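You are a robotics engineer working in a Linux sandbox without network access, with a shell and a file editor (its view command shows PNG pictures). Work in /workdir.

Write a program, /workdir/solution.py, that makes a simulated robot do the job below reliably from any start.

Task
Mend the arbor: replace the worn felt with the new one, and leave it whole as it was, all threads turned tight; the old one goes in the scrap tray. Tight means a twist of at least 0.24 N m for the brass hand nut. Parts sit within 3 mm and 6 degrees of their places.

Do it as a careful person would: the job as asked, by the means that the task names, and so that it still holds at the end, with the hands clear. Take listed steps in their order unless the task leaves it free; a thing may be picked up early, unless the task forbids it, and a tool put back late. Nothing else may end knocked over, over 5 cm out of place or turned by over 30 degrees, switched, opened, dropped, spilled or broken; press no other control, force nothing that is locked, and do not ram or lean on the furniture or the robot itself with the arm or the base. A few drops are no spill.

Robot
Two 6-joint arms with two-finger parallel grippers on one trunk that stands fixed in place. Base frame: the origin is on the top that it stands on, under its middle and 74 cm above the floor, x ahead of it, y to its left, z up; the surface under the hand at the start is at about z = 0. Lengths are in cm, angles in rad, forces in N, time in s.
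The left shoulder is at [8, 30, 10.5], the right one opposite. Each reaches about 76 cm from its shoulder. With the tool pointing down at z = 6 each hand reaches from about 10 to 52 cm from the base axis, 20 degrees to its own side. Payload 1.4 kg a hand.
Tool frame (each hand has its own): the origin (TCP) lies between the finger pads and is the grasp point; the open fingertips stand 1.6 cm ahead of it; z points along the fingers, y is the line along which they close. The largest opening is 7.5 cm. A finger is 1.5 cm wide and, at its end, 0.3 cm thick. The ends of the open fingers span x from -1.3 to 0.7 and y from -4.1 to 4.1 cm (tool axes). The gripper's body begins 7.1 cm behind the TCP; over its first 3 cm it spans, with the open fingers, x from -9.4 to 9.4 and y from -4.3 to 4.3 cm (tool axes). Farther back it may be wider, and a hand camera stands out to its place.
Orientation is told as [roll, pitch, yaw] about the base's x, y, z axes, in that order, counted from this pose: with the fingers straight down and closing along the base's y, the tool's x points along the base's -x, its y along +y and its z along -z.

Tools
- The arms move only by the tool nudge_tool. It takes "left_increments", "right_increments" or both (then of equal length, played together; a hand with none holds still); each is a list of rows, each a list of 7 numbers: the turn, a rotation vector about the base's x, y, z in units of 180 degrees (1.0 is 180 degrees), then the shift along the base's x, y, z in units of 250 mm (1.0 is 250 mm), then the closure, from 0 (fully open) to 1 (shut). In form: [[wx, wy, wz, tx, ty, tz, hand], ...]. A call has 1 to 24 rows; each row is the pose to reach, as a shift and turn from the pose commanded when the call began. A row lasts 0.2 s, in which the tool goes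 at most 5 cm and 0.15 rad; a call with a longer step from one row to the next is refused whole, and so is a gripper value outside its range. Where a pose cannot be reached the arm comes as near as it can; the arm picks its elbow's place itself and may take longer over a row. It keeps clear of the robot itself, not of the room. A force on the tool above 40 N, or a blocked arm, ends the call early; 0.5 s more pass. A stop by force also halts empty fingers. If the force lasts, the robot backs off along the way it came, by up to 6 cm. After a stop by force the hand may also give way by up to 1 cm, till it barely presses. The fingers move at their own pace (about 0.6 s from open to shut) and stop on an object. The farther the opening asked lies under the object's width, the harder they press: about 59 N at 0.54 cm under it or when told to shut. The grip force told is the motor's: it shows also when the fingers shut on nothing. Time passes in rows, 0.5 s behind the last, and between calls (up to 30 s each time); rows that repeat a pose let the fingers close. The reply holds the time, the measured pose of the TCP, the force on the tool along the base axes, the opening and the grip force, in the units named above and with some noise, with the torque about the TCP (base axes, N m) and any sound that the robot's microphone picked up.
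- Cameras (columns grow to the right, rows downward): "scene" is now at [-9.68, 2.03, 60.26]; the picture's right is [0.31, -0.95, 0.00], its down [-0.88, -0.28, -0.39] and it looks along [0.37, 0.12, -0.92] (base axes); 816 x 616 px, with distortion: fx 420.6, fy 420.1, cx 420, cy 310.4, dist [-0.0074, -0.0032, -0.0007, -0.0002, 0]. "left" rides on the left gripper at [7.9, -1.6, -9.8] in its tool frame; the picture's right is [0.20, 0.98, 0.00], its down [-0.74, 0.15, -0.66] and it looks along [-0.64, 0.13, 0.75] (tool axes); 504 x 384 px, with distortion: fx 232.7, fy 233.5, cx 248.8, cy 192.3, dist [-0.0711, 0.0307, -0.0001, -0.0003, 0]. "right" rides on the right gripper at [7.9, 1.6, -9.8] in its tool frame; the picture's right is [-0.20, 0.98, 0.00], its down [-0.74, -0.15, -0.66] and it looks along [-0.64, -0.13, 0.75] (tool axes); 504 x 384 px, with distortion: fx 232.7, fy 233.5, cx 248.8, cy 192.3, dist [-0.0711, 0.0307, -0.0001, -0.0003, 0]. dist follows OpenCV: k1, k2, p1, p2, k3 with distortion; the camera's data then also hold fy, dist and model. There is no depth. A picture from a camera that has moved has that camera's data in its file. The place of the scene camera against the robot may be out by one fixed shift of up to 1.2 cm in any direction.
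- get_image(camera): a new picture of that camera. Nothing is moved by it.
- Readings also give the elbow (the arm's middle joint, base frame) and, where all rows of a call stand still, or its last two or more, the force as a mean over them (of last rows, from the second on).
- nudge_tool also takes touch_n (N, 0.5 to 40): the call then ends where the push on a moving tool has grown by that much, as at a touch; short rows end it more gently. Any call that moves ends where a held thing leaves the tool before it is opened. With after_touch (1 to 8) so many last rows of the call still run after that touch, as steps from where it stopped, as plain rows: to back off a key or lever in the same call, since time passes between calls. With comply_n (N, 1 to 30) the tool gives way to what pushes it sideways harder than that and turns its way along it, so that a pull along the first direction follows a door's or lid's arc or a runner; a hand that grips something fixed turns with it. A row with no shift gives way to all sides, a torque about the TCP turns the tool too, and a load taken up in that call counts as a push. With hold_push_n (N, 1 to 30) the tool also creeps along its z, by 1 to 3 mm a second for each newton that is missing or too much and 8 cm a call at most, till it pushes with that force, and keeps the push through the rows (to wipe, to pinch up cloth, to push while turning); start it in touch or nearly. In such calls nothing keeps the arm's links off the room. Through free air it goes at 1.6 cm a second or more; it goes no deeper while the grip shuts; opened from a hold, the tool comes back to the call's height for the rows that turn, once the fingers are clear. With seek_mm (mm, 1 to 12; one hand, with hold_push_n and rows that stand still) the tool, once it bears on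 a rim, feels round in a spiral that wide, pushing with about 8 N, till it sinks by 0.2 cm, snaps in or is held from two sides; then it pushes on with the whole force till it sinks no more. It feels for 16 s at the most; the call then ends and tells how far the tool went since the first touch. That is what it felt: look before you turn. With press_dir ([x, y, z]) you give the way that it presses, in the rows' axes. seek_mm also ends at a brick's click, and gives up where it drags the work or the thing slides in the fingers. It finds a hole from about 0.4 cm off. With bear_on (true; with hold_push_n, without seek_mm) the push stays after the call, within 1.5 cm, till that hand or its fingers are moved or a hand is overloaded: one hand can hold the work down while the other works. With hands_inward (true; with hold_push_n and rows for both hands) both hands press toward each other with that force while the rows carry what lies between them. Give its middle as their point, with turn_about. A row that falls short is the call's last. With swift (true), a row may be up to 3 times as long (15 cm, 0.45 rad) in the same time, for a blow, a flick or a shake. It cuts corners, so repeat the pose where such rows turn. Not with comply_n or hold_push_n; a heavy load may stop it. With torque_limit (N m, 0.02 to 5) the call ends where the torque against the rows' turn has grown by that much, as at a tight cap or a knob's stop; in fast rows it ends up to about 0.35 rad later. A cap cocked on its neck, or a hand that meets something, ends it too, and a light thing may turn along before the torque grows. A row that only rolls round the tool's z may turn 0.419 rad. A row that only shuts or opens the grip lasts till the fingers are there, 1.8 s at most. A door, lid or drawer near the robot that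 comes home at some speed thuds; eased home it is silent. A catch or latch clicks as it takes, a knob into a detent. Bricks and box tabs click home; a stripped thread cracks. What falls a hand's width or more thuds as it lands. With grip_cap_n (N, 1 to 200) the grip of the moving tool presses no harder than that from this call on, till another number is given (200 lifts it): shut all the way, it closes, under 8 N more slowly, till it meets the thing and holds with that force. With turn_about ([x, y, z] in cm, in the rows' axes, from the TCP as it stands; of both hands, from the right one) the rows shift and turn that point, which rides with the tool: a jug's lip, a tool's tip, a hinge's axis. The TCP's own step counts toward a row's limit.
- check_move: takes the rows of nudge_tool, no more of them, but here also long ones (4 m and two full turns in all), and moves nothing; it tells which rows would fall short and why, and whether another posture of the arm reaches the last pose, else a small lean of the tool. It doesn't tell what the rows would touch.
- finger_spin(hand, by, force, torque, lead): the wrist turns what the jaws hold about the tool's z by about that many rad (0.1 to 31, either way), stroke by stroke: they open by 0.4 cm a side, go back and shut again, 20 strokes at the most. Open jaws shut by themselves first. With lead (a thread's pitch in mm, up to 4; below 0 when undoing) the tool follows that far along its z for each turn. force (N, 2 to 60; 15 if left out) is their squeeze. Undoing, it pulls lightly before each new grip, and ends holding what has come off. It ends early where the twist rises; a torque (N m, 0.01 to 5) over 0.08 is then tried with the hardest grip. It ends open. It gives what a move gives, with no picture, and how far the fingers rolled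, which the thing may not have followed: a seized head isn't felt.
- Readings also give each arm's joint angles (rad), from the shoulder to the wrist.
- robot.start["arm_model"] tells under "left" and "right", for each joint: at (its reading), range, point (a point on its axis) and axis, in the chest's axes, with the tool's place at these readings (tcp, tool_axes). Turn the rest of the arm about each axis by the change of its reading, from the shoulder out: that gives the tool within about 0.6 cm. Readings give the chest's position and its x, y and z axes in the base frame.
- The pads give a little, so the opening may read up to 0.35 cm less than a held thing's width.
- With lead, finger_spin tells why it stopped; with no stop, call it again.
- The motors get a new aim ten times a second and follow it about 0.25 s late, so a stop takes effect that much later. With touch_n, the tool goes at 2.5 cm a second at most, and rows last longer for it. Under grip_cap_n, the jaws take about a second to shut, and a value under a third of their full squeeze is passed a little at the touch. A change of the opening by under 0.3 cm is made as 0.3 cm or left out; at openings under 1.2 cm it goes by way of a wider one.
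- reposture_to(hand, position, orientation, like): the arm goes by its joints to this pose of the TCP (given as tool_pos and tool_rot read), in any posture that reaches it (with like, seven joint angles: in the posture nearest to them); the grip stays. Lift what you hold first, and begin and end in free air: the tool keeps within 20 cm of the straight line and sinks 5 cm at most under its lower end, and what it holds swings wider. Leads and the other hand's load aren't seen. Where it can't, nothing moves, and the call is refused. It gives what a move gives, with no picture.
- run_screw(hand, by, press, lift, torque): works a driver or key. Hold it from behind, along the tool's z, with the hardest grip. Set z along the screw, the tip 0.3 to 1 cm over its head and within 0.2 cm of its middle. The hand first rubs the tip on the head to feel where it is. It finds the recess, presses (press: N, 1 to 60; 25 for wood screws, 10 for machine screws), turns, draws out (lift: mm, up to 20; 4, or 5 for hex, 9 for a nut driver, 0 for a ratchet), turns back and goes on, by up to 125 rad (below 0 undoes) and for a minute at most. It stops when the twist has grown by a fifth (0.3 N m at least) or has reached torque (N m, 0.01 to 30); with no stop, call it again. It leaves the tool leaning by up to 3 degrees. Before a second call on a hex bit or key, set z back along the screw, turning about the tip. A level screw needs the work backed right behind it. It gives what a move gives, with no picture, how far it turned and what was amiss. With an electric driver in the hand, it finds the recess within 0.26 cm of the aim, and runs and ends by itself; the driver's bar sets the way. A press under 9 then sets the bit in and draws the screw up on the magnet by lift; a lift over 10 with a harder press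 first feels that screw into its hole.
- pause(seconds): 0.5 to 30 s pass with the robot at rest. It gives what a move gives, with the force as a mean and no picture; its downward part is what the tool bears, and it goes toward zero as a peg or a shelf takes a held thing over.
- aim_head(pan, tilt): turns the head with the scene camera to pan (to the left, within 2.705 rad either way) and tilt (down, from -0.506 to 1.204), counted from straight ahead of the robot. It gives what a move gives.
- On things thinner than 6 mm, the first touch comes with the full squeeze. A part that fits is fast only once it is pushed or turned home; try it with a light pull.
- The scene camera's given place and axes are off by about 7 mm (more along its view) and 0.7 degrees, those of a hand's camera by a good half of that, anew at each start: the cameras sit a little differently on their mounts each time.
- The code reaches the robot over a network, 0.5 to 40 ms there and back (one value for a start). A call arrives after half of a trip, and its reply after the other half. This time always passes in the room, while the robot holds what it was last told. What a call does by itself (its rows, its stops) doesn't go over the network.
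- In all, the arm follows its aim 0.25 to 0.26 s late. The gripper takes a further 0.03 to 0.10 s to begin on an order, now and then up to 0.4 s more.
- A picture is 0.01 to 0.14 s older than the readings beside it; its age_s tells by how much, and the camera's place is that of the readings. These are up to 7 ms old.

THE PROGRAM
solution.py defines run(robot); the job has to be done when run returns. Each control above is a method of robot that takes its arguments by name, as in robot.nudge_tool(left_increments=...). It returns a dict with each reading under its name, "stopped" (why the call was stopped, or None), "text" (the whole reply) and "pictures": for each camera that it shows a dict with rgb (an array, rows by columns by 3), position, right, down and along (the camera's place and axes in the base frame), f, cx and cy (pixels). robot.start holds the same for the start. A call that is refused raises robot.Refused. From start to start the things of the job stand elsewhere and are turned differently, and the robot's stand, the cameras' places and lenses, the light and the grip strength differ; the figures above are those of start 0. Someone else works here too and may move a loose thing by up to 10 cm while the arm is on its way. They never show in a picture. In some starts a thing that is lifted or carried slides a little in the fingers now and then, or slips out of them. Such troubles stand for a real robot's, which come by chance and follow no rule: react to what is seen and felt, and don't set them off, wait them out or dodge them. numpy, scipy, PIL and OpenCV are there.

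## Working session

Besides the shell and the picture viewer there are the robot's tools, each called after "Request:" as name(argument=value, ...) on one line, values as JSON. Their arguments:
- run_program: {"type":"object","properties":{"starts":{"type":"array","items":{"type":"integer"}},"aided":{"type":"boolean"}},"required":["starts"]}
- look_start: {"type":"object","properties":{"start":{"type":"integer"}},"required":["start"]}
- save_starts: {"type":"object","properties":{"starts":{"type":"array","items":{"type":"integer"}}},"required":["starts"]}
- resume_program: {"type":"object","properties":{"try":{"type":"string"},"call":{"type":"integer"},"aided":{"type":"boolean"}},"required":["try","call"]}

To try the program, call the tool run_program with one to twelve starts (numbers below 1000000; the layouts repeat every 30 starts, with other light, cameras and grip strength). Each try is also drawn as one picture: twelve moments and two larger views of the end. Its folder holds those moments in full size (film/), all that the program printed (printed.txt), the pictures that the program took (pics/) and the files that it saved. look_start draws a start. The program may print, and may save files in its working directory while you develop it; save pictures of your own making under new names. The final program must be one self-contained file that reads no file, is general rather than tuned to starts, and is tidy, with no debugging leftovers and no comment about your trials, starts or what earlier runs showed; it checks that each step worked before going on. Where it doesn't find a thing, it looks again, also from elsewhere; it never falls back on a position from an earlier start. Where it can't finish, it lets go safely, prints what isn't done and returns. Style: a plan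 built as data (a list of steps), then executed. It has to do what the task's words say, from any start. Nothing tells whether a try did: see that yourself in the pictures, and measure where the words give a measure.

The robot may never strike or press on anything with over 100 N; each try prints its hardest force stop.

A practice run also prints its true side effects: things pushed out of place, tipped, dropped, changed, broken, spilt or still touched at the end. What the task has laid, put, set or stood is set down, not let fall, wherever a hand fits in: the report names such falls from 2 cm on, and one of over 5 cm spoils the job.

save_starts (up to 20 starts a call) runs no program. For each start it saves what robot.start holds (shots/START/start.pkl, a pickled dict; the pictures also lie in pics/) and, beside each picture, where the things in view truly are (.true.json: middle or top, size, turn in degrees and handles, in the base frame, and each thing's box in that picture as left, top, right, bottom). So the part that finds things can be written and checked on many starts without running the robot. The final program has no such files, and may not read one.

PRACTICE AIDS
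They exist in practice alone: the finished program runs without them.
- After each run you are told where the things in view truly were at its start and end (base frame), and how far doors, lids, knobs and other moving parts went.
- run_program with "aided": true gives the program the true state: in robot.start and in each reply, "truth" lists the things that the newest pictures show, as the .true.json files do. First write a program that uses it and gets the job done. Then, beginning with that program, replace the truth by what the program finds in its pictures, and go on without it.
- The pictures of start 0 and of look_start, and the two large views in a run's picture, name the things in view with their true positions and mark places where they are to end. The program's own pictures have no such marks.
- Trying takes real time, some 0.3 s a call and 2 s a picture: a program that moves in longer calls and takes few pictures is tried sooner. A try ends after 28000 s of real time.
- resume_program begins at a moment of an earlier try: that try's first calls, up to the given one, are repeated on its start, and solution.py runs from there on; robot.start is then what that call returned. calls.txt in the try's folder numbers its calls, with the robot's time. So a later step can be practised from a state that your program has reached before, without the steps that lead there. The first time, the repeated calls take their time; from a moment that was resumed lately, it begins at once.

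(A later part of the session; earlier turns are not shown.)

```bash
cd /workdir; wc -l src/*.py; cat src/10_geometry.py src/30_arm.py
```

```text
  234 src/10_geometry.py
  197 src/20_vision.py
   52 src/25_find.py
  194 src/30_arm.py
  136 src/40_route.py
  551 src/50_job.py
   42 src/60_plan.py
 1406 total
"""Replace the worn felt on the polishing arbor. Lengths in cm, angles in rad, forces in N."""
from collections import namedtuple
from contextlib import suppress
from copy import copy
from functools import cached_property
from itertools import product

import cv2
import numpy as np
from scipy.sparse.csgraph import dijkstra
from scipy.spatial.transform import Rotation

# ---------------------------------------------------------------- shapes

Colour = namedtuple('Colour', 'tint tolerance')  # as View.tint gives it, less the mat's
MAT = Colour((-0.1, 0., 0.), (0.6, 0.07, 0.09))
BRASS = Colour((0., 0.38, -0.58), (0.8, 0.2, 0.28))
STEEL = Colour((0.25, 0.17, 0.125), (1., 0.09, 0.09))
SOOT = Colour((-0.7, 0.2, 0.), (0.5, 0.14, 0.15))
CREAM = Colour((0.8, 0.21, -0.01), (0.5, 0.1, 0.11))
PAPER = Colour((0.7, 0.18, 0.06), (0.45, 0.08, 0.08))
ORANGE = Colour((-0.3, 0.93, -0.85), (1.2, 0.38, 0.8))
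BLUE = Colour((-0.2, -0.04, 0.21), (0.6, 0.1, 0.11))

Part = namedtuple('Part', 'name colour radius height wall hole seat grip_depth soft')
NUT = Part('brass hand nut', BRASS, 1.825, 1.9, 1.38, 0.63, 12.0, 1.45, False)
FLANGE = Part('steel flange', STEEL, 2.135, 1.1, 1.03, 0.625, 10.9, 0.85, False)
WORN_FELT = Part('worn felt', SOOT, 2.91, 2.5, 2.44, 0.64, 8.4, 1.8, True)
NEW_FELT = Part('new felt', CREAM, 2.91, 2.5, 2.44, 0.64, 8.4, 1.8, True)
RIM_BEVEL, HOLE_BEVEL = 0.07, 0.11

PLATE = np.array([4.5, 5.5, 1.22])
BOLT_X, BOLT_Y, BOLT_RADIUS, BOLT_LOW, BOLT_TOP = 3.3, 4.3, 0.675, 1.39, 1.54
COLLAR_RADIUS, COLLAR_TOP = 2.25, 5.56
SPINDLE_RADIUS, SPINDLE_TOP = 0.58, 13.4
THREAD_PITCH = 0.175
TRAY = np.array([6.5, 6.0, 3.0])
TRAY_FLOOR = 0.4
LEAFLET_HALF_WIDTH, LEAFLET_STRUT_HALF_WIDTH, LEAFLET_LENGTH, LEAFLET_LEAN = 21., 15., 29.7, 0.47
MAST = (4., 5.), (6., 5.), (10.3, 3.7), (60., 2.2)  # heights and radii of the head's mast
SHOULDER = 20., 6.

OPENING = 7.5
FINGER_REACH = 1.6
FINGER_EDGE = np.array([[-4.39, 0.18, -2.66], [-0.66, -0.04, 1.36], [0.51, 0.01, 1.58],
                        [0.54, 0.28, 1.60], [0.59, 0.74, -1.19], [0.60, 2.51, -5.43]])
UP = np.array([0., 0., 1.])
TOOL_DOWN = np.diag([-1., 1., -1.])


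class Pose(namedtuple('Pose', 'p R')):
    """A rigid placement: position p and axes R (columns)."""

    def __matmul__(self, other):
        return Pose(self.p + self.R @ other.p, self.R @ other.R)

    def __call__(self, points):
        return np.asarray(points, float) @ self.R.T + self.p

    @property
    def inverse(self):
        return Pose(-self.R.T @ self.p, self.R.T)

    def moved(self, shift, turn=(0, 0, 0), pivot=None):
        pivot = self.p if pivot is None else pivot
        R = rotation(turn)
        return Pose(pivot + R @ (self.p - pivot) + shift, R @ self.R)

    def way_to(self, other):
        return other.p - self.p, Rotation.from_matrix(other.R @ self.R.T).as_rotvec()


def rotation(vector):
    return Rotation.from_rotvec(vector).as_matrix()


def square_up(matrix):
    u, _, vt = np.linalg.svd(matrix)
    return u @ vt


def upright(position, yaw=0.):
    return Pose(np.array(position, float), rotation(yaw * UP))


def pointing_down(position, yaw):
    return Pose(np.array(position, float), rotation(yaw * UP) @ TOOL_DOWN)


def levelled(pose, height=0.):
    return upright([*pose.p[:2], height], heading(pose.R[:, 0]))


def heading(vector):
    return np.arctan2(vector[..., 1], vector[..., 0])


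def wrap(angle):
    return (angle + np.pi) % (2 * np.pi) - np.pi


def line(a, b, n):
    a, b = np.array(a, float), np.array(b, float)
    share = (np.arange(n) + 0.5) / n
    return np.c_[a + share[:, None] * (b - a), np.tile((b - a) / np.linalg.norm(b - a), (n, 1))]


def circle(x, y, z, radius, n):
    angle = np.linspace(0, 2 * np.pi, n, endpoint=False)
    c, s, zero = np.cos(angle), np.sin(angle), np.zeros(n)
    return np.c_[x + radius * c, y + radius * s, z + zero, -s, c, zero]


def rectangle(x, y, z, n, corner=0.):
    sides = [line([k * x, corner - y, z], [k * x, y - corner, z], n) for k in (-1, 1)]
    return np.vstack(sides + [line([corner - x, k * y, z], [x - corner, k * y, z], n) for k in (-1, 1)])


def grid(xs, ys, step, z=0.):
    x, y = np.meshgrid(np.arange(xs[0], xs[1] + 1e-6, step), np.arange(ys[0], ys[1] + 1e-6, step))
    return np.c_[x.ravel(), y.ravel(), np.full(x.size, z)]


def flanks(low, high, radius, eye, n):
    """The two lines along which an upright cylinder ends as seen from the eye."""
    half = np.arccos(min(1, radius / np.hypot(*eye[:2])))
    ends = [radius * np.array([np.cos(a), np.sin(a)]) for a in heading(eye) + np.array([-half, half])]
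    return np.vstack([line([*end, low], [*end, high], n) for end in ends])


def unhidden(edges, eye, solids):
    """The edge points (rows of place and direction) that no cylinder (x, y, low, high, radius) hides."""
    point = edges[:, :3]
    ray = eye - point
    ray[:, 2] = np.where(np.abs(ray[:, 2]) < 1e-6, 1e-6, ray[:, 2])
    seen = np.ones(len(point), bool)
    for x, y, low, high, radius in solids:
        ends = np.clip((np.array([[low + 0.04], [high - 0.04]]) - point[:, 2]) / ray[:, 2], 0, 1)
        first, last = ends.min(0), ends.max(0)
        off = point[:, :2] - [x, y]
        nearest = np.clip(-(off * ray[:, :2]).sum(1) / ((ray[:, :2] ** 2).sum(1) + 1e-9), first, last)
        seen &= (last == first) | (np.linalg.norm(off + nearest[:, None] * ray[:, :2], axis=1) > radius - 0.04)
    return edges[seen]


def wall_edges(part, top, eye):
    """The edges of a part's outer wall, and the solid that this wall is."""
    low, high = top - part.wall, top - RIM_BEVEL
    edges = [circle(0, 0, high, part.radius, 64), circle(0, 0, low, part.radius, 56), flanks(low, high, part.radius, eye, int(2 * part.wall))]
    return np.vstack(edges), (0, 0, low, high, part.radius)


def hole_edges(part, top, eye):
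    """The mouth of a part's hole, and what shows of its other end."""
    mouth, end = (circle(0, 0, z, part.hole, 20) for z in (top - HOLE_BEVEL, top - part.height + HOLE_BEVEL))
    ray = eye - end[:, :3]
    at_mouth = end[:, :2] + ray[:, :2] / ray[:, 2:] * (part.height - 2 * HOLE_BEVEL)
    return np.vstack([mouth, end[np.linalg.norm(at_mouth, axis=1) < part.hole - 0.15]])


def face_outline(part):
    return lambda eye: np.vstack([circle(0, 0, -RIM_BEVEL, part.radius, 56), circle(0, 0, -HOLE_BEVEL, part.hole + 0.03, 28)])


def part_outline(part, squash=1.):
    """Outline of a loose part about the middle of its top face, squashed along its y."""
    def outline(eye):
        edges, solid = wall_edges(part, 0, eye)
        return np.vstack([unhidden(edges, eye, [solid]), hole_edges(part, 0, eye)]) * np.tile([1, squash, 1], 2)
    return outline


def arbor_outline(stack, low=0., high=np.inf):
    """Outline of the arbor about the foot of its axis; stack maps its parts to the heights of their tops."""
    stack = dict(stack)

    def outline(eye):
        x, y, z = PLATE
        edges = [circle(0, 0, COLLAR_TOP, COLLAR_RADIUS, 40), rectangle(x, y, z, 15, 0.7)]
        solids = [(0, 0, z, 3, 2.6), (0, 0, 3, COLLAR_TOP, COLLAR_RADIUS), (0, 0, COLLAR_TOP, 7.8, 1.3),
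                  (0, 0, 7.8, NEW_FELT.seat, FLANGE.radius), (0, 0, NEW_FELT.seat, 13, SPINDLE_RADIUS)]
        for bolt in product((-BOLT_X, BOLT_X), (-BOLT_Y, BOLT_Y)):
            edges += [circle(*bolt, top, BOLT_RADIUS, 12) for top in (BOLT_LOW, BOLT_TOP)]
            solids.append((*bolt, z, BOLT_TOP, BOLT_RADIUS))
        for wall, solid in (wall_edges(part, top, eye) for part, top in stack.items()):
            edges.append(wall)
            solids.append(solid)
        if not stack:
            edges.append(circle(0, 0, NEW_FELT.seat, FLANGE.radius, 56))
        if NUT not in stack:
            bare = max([NEW_FELT.seat, *stack.values()])
            edges += [circle(0, 0, SPINDLE_TOP, 0.53, 16), flanks(bare, 13, SPINDLE_RADIUS, eye, 6)]
        edges = unhidden(np.vstack(edges), eye, solids)
        if NUT in stack:
            edges = np.vstack([edges, hole_edges(NUT, stack[NUT], eye)])
        return edges[(edges[:, 2] >= low) & (edges[:, 2] <= high)]
    return outline


def mast_outline(eye):
    rim = circle(0, 0, *MAST[0], 64)
    return rim[rim[:, 0] > -3.5]


def tray_outline(eye):
    return rectangle(*TRAY, 24, 1.2)


def on_leaflet(across, up):
    """A point of the leaflet's face, from the middle of its foot; the leaflet leans back along x."""
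    return [up * np.sin(LEAFLET_LEAN), across, up * np.cos(LEAFLET_LEAN)]


def leaflet_corners(margin=0.):
    half, low, high = LEAFLET_HALF_WIDTH + margin, -margin, LEAFLET_LENGTH + margin
    return np.array([on_leaflet(*corner) for corner in ((-half, low), (half, low), (half, high), (-half, high))])


def leaflet_border(margin=0., n=30):
    corners = leaflet_corners(margin)
    return np.vstack([line(a, b, n) for a, b in zip(corners, np.roll(corners, 1, 0))])


def leaflet_face():
    return np.array([on_leaflet(*point[:2]) for point in grid((-LEAFLET_HALF_WIDTH, LEAFLET_HALF_WIDTH), (0, LEAFLET_LENGTH), 0.7)])


def finger_outline(gap):
    pieces = []
    for side in (-1, 1):
        corner = (FINGER_EDGE + [0, gap / 2, 0]) * [1, side, 1]
        pieces += [line(a, b, n) for a, b, n in zip(corner, corner[1:], (24, 5, 2, 12, 18))]
    return lambda eye: np.vstack(pieces)



# ---------------------------------------------------------------- the left arm

class Trouble(Exception):
    """Something did not go as it should."""


class Slip(Trouble):
    """The part has left the fingers."""


class Askew(Trouble):
    """The part has to be laid down and taken anew."""


def damped_solve(matrices, vectors):
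    across = matrices.transpose(0, 2, 1)
    return np.linalg.solve(across @ matrices + 0.1 * np.eye(6), across @ vectors[..., None])[..., 0]


def in_steps(poses, length, angle):
    """The poses, with so many between them that no step shifts or turns by more than this."""
    path = poses[:1]
    for start, end in zip(poses, poses[1:]):
        shift, turn = start.way_to(end)
        count = int(np.ceil(max(np.linalg.norm(shift) / length, np.linalg.norm(turn) / angle, 1e-6)))
        path += [start.moved(shift * k / count, turn * k / count) for k in range(1, count + 1)]
    return path


class Chain:
    """Kinematics of the arm, for many postures at once."""

    def __init__(self, start):
        model = start['arm_model']['left']
        chest = Pose(np.array(start['chest position']), np.array(start['chest axes']).T)
        self.used = np.linalg.norm(model['axis'], axis=1) > 0.5
        self.rest = np.array(model['at'])[self.used]
        self.low, self.high = np.array(model['range'])[self.used].T
        self.points = chest(model['point'])[self.used]
        axes = np.array(model['axis'])[self.used] @ chest.R.T
        self.axes = axes / np.linalg.norm(axes, axis=1, keepdims=True)
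        self.tool = chest @ Pose(np.array(model['tcp']), square_up(np.array(model['tool_axes']).T))

    def forward(self, angles):
        """The tool's places and axes, and how they change with each joint."""
        shift, R = np.zeros((len(angles), 3)), np.tile(np.eye(3), (len(angles), 1, 1))
        points, axes = [], []
        for point, axis, angle in zip(self.points, self.axes, (angles - self.rest).T):
            points.append(R @ point + shift)
            axes.append(R @ axis)
            R = R @ rotation(angle[:, None] * axis)
            shift = points[-1] - R @ point
        places = R @ self.tool.p + shift
        slopes = np.concatenate([np.cross(axes, places - points), axes], 2).transpose(1, 2, 0)
        return places, R @ self.tool.R, slopes

    def misfit(self, angles, places, axes):
        now, now_axes, slopes = self.forward(angles)
        return np.c_[places - now, Rotation.from_matrix(axes @ now_axes.transpose(0, 2, 1)).as_rotvec()], slopes

    def bearing(self, places):
        return heading(places - self.points[0])

    def inverse(self, places, axes, offsets=0., margin=-1.):
        """Joint angles for tool poses that point about downward, and whether they meet them.

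        Where a joint comes within the margin of its end, the tool keeps its place and leans.
        """
        bearing, low, high = self.bearing(places), self.low + margin, self.high - margin
        angles = np.tile(self.rest, (len(places), 1))
        angles[:, 0], angles[:, 5] = -bearing, wrap(heading(-axes[:, :, 0]) - bearing)
        weight = np.repeat([1., 3.], 3)
        for _ in range(30):
            error, slopes = self.misfit(angles + offsets, places, axes)
            slopes *= weight[:, None]
            step = damped_solve(slopes, error * weight)
            free = np.where(step > 0, angles < high, angles > low)
            step = damped_solve(slopes * free[:, None], error * weight)
            angles = np.clip(angles + step / np.maximum(1, np.abs(step).max(1, keepdims=True) / 0.5), low, high)
            if np.abs(step).max() < 1e-5:
                break
        return angles, (np.linalg.norm(error[:, :3], axis=1) < 0.1) & (np.linalg.norm(error[:, 3:], axis=1) < 0.15)


class Hand:
    """The left hand. Its poses are true ones: sightings of the arbor teach it how its readings are off."""
    DOUBT = np.r_[np.radians([1.5, 1.5, 1.5, 2.5, 2.5, 2.5]), 0.4, 0.4, 0.4]
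    NOISE = np.repeat([0.08, 0.005], 3)
    DITHER = np.outer([12, 12, -9, -9, 6, 6, -4, -4, 2, 0], [1, 1, -1, 1, 1, 1]) / 1000
    ROWS = 24

    def __init__(self, robot):
        self.robot, self.chain = robot, Chain(robot.start)
        self.joint_offsets, self.base_offset, self.sightings = np.zeros(6), np.zeros(3), []
        self.take(robot.start)
        self.closure, self.mat = 1 - min(1, self.gap / OPENING), None
        self.told_mount = self.mount = self.read.inverse @ camera_pose(robot.start['pictures']['left'])

    def take(self, reply):
        self.read = Pose(np.array(reply['left_tool_pos']), Rotation.from_euler('xyz', reply['left_tool_rot']).as_matrix() @ TOOL_DOWN)
        self.gap, self.force, self.moment = reply['left_finger_gap'], np.array(reply['left_force']), np.array(reply['left_moment'])

    @property
    def joints(self):
        return self.chain.inverse(self.read.p[None], self.read.R[None])[0]

    @property
    def tool(self):
        return self.tool_at(self.joints)

    def tool_at(self, joints):
        places, axes, _ = self.chain.forward(joints + self.joint_offsets)
        return Pose(places[0] + self.base_offset, axes[0])

    def joints_for(self, places, axes):
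        """The joint readings at these poses, and whether they are within reach."""
        return self.chain.inverse(places - self.base_offset, axes, self.joint_offsets, 0.025)

    def nearest(self, pose):
        return self.tool_at(self.joints_for(pose.p[None], pose.R[None])[0])

    def as_read(self, poses, dither=False):
        """The readings at these poses. A dying shake of the joints at the end frees them of their friction."""
        angles, _ = self.joints_for(np.array([pose.p for pose in poses]), np.array([pose.R for pose in poses]))
        if dither:
            angles = np.vstack([angles, angles[-1] + self.DITHER])
        return [Pose(*pose) for pose in zip(*self.chain.forward(angles)[:2])]

    def learn(self, true_tool):
        """Refit the offsets to all sightings, with this one of where the tool is now."""
        self.sightings.append((self.joints[0], *true_tool))
        angles, places, axes = (np.array(column) for column in zip(*self.sightings))
        trust = 1 / self.NOISE / max(1, len(angles) / 6) ** 0.5
        for _ in range(3):
            offsets = np.r_[self.joint_offsets, self.base_offset]
            error, slopes = self.chain.misfit(angles + self.joint_offsets, places - self.base_offset, axes)
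            slopes = np.concatenate([slopes, np.tile(np.eye(6, 3), (len(angles), 1, 1))], 2)
            matrix = np.vstack([*(slopes * trust[:, None]), np.diag(1 / self.DOUBT)])
            offsets += np.linalg.lstsq(matrix, np.r_[(error * trust).ravel(), -offsets / self.DOUBT], rcond=None)[0]
            self.joint_offsets, self.base_offset = offsets[:6], offsets[6:]

    def picture(self):
        picture = self.robot.get_image(camera='left')['pictures']['left']
        self.read = camera_pose(picture) @ self.told_mount.inverse
        return picture

    def look(self):
        """A new view from the hand, without what the hand itself hides."""
        view = View(self.picture(), self.tool @ self.mount, self.mat)
        cover_hand(view, self.tool, self.gap)
        return view

    def rows(self, origin, readings):
        ways = (origin.way_to(reading) for reading in readings)
        return [[*map(float, turn / np.pi), *map(float, shift / 25), float(self.closure)] for shift, turn in ways]

    def can_follow(self, poses):
        rows = self.rows(self.read, self.as_read(poses))
        return 'fall short' not in self.robot.check_move(left_increments=rows)['text']

    def send(self, rows, **options):
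        reply = self.robot.nudge_tool(left_increments=rows, **options)
        self.take(reply)
        if 'left the tool' in reply['text']:
            raise Slip('the part slipped out of the fingers')
        return reply['stopped']

    def follow(self, poses, pace=3., dither=False, **options):
        """Go through the poses in straight lines, at so many cm a row. Returns why it stopped early."""
        path = in_steps([self.tool, *poses], pace, 0.144)
        readings = in_steps([self.read, *self.as_read(path[1:], dither)], 4.8, 0.149)
        for first in range(0, len(readings) - 1, self.ROWS):
            stopped = self.send(self.rows(readings[first], readings[first + 1:first + 1 + self.ROWS]), **options)
            if stopped:
                return stopped
        return None

    def go(self, *poses, **options):
        stopped = self.follow(poses, **options)
        if stopped:
            raise Trouble(f'the arm was stopped ({stopped})')

    def rise(self, height, **options):
        self.go(self.tool.moved(height * UP), **options)

    def shut(self, force):
        self.closure = 1.
        self.send(self.rows(self.read, [self.read]), grip_cap_n=force)

    def open(self, gap=OPENING):
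        self.closure = 1 - min(1, gap / OPENING)
        self.send(self.rows(self.read, [self.read]))
```

```bash
cd /workdir; cat src/40_route.py src/60_plan.py
```

```text
# ---------------------------------------------------------------- keeping clear

Solid = namedtuple('Solid', 'pose half rounding')
WIDE_BERTH = 4.5
SEARCHES = (2.4, 500), (1.8, 1500), (1., 2000)  # margins, with the numbers of waypoints
TRAVEL_HEIGHTS = 7.5, 17.2
ROLL_LIMIT, ROLL_LEVER = 1.93, 5.


def post(place, height, radius):
    return Solid(upright([*place[:2], 0]), np.array([0, 0, height]), radius)


def box(pose, middle, half):
    return Solid(pose @ upright(middle), np.array(half, float), 0.)


BEYOND_BENCH = box(upright([0, BENCH[1][1] + 5, 0]), [20, 20, 0], [40, 20, 30])


def distance(solid, points):
    out = np.abs(solid.pose.inverse(points)) - solid.half
    beside = np.linalg.norm(np.maximum(out[..., :2], 0), axis=-1) + np.minimum(out[..., :2].max(-1), 0)
    return np.maximum(beside - solid.rounding, out[..., 2])


def hand_shape(gap):
    """Points on the fingers, the gripper's body and the camera, in the tool frame."""
    points = []
    for z in (1.6, 0.8, 0., -1.2, -2.7, -4., -5.2):
        far = np.interp(z, [-6.4, -2.7, 1.6], [-9.4, -4.4, -0.7])
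        thick = np.interp(z, [-5.4, -1.2, 1.6], [2.5, 0.75, 0.3])
        points += [[x, side * (gap / 2 + y), z] for x in np.linspace(far, 0.6, 3) for y in (0, thick) for side in (-1, 1)]
    half = max(5., gap / 2 + 2.6)
    points += [[x, y, -6.4] for x in np.linspace(-9.4, 0.8, 6) for y in np.linspace(-half, half, 7)]
    points += list(rectangle(5.1, half, -10, 5)[:, :3] - [4.3, 0, 0])
    points += [[8.8 + x, -1.8 + y, -10.8 + z] for x, y, z in product((-6, -4, -2, 0, 1.8), (-1.8, 0, 1.8), (-1.8, 1.8))]
    return np.array(points)


class Router:
    """Ways for the upright hand among solids. A station is x, y, z and the tool's roll against the arm's bearing."""

    def __init__(self, hand, shape, solids):
        self.hand, self.shape, self.solids = hand, shape, solids

    def axes(self, stations):
        return rotation((self.hand.chain.bearing(stations[:, :3]) + stations[:, 3])[:, None] * UP) @ TOOL_DOWN

    def poses(self, stations):
        return [Pose(*pose) for pose in zip(stations[:, :3], self.axes(stations))]

    def station(self, pose):
        return np.r_[pose.p, wrap(heading(-pose.R[:, 0]) - self.hand.chain.bearing(pose.p))]

    def reachable(self, stations):
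        return self.hand.joints_for(stations[:, :3], self.axes(stations))[1]

    def clearance(self, stations):
        points = stations[:, None, :3] + self.shape @ self.axes(stations).transpose(0, 2, 1)
        return np.min([distance(solid, points).min(1) for solid in self.solids], 0)

    @staticmethod
    def apart(a, b):
        return np.linalg.norm((a - b) * [1, 1, 1, ROLL_LEVER], axis=-1)

    def between(self, a, b, step):
        return np.linspace(a, b, 2 + int(self.apart(a, b) / step))[1:]

    def waypoints(self, ends, count):
        low, high = TRAVEL_HEIGHTS
        corners = [*ends[:, :2].min(0) - 9, low, -ROLL_LIMIT], [*ends[:, :2].max(0) + 9, high, ROLL_LIMIT]
        above = [[*end[:2], z, end[3]] for end in ends for z in np.linspace(low, high, 7)]
        beside = [np.r_[point[:3], end[3]] for end in ends for radius in (3, 6) for point in circle(*end[:3], radius, 10)]
        stations = np.vstack([above, beside, np.linspace(*ends, 8)[1:-1], np.random.default_rng(0).uniform(*corners, (count, 4))])
        stations = stations[self.clearance(stations) > 0]
        return stations[self.reachable(stations)]

    def route(self, goal):
        """Poses along a short and roomy way to the goal, or None."""
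        ends = np.array([self.station(self.hand.tool), goal])
        way = next(filter(None, (self.search(ends, *search) for search in SEARCHES)), None)
        return way and self.poses(np.vstack([self.between(a, b, 3.) for a, b in zip(way, way[1:])]))

    def search(self, ends, margin, count):
        """Stations from one end to the other. Near the ends the way may be as tight as they are."""
        tight = self.clearance(ends) - 0.2

        def crowding(stations):
            room, from_ends = self.clearance(stations), self.apart(stations[:, None], ends)
            needed = np.minimum(margin, (tight + 0.15 * np.maximum(0, from_ends - 6)).min(1))
            return np.where(room < needed, np.inf, 1 + 40 * np.maximum(0, 1 - room / WIDE_BERTH) ** 4)

        def toll(a, b):
            stations = self.between(a, b, 1.)
            weight = crowding(stations).mean()
            if weight < np.inf and np.all(self.reachable(stations) | (self.apart(stations, ends[0]) < 3)):
                return self.apart(a, b) * weight
            return np.inf

        nodes = np.vstack([ends, self.waypoints(ends, count)])
        lengths, weights = self.apart(nodes[:, None], nodes), crowding(nodes)
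        cost = np.where(lengths < 15, (1 + lengths + 0.05 * lengths ** 2) * (weights[:, None] + weights), np.inf)
        way = cheapest_way(cost, lambda a, b: toll(*nodes[[a, b]]) < np.inf)
        return way and straightened(list(nodes[way]), toll)


def cheapest_way(cost, is_clear):
    """The nodes of the cheapest way from node 0 to node 1; a leg is checked only once a way would take it."""
    checked = set()
    for _ in range(200):
        before = dijkstra(cost, indices=1, return_predecessors=True)[1]
        if before[0] < 0:
            break
        way = [0]
        while way[-1] != 1:
            way.append(before[way[-1]])
        legs = set(zip(way, way[1:]))
        blocked = [leg for leg in legs - checked if not is_clear(*leg)]
        if not blocked:
            return way
        checked |= legs
        for a, b in blocked:
            cost[a, b] = cost[b, a] = np.inf
    return None


def straightened(way, toll):
    """The way without the corners that can be cut at no cost."""
    kept = way[:1]
    for corner, after in zip(way[1:], way[2:]):
        if toll(kept[-1], after) > 1.02 * (toll(kept[-1], corner) + toll(corner, after)):
            kept.append(corner)
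    return kept + way[-1:]


# ---------------------------------------------------------------- the plan

PLAN = [
    ('find the things on the bench', Job.survey),
    ('calibrate the hand over the arbor', Job.calibrate),
    ('unscrew the nut and lay it aside', Job.lay_aside, NUT),
    ('take off the flange and lay it aside', Job.lay_aside, FLANGE),
    ('put the worn felt in the scrap tray', Job.scrap, WORN_FELT),
    ('put the new felt on the spindle', Job.slip_on, NEW_FELT),
    ('put the flange back', Job.slip_on, FLANGE),
    ('screw the nut down', Job.screw_on, NUT),
    ('tighten the nut', Job.tighten, NUT),
    ('take the hand away', Job.withdraw),
]
ATTEMPTS = 6


def carry_out(job, name, action, *parts):
    """Try a step until it has worked; returns whether it has."""
    trouble = None
    for _ in range(ATTEMPTS):
        try:
            if trouble:
                job.recover(trouble)
            action(job, *parts)
            return True
        except (Trouble, job.robot.Refused) as error:
            trouble = error
            print(f'{name}: {error}')
    return False


def run(robot):
    job = Job(robot)
    for done, step in enumerate(PLAN):
        if not carry_out(job, *step):
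            job.give_up()
            print('Not done:', '; '.join(name for name, *_ in PLAN[done:]))
            return
    print('The arbor is mended.')
```

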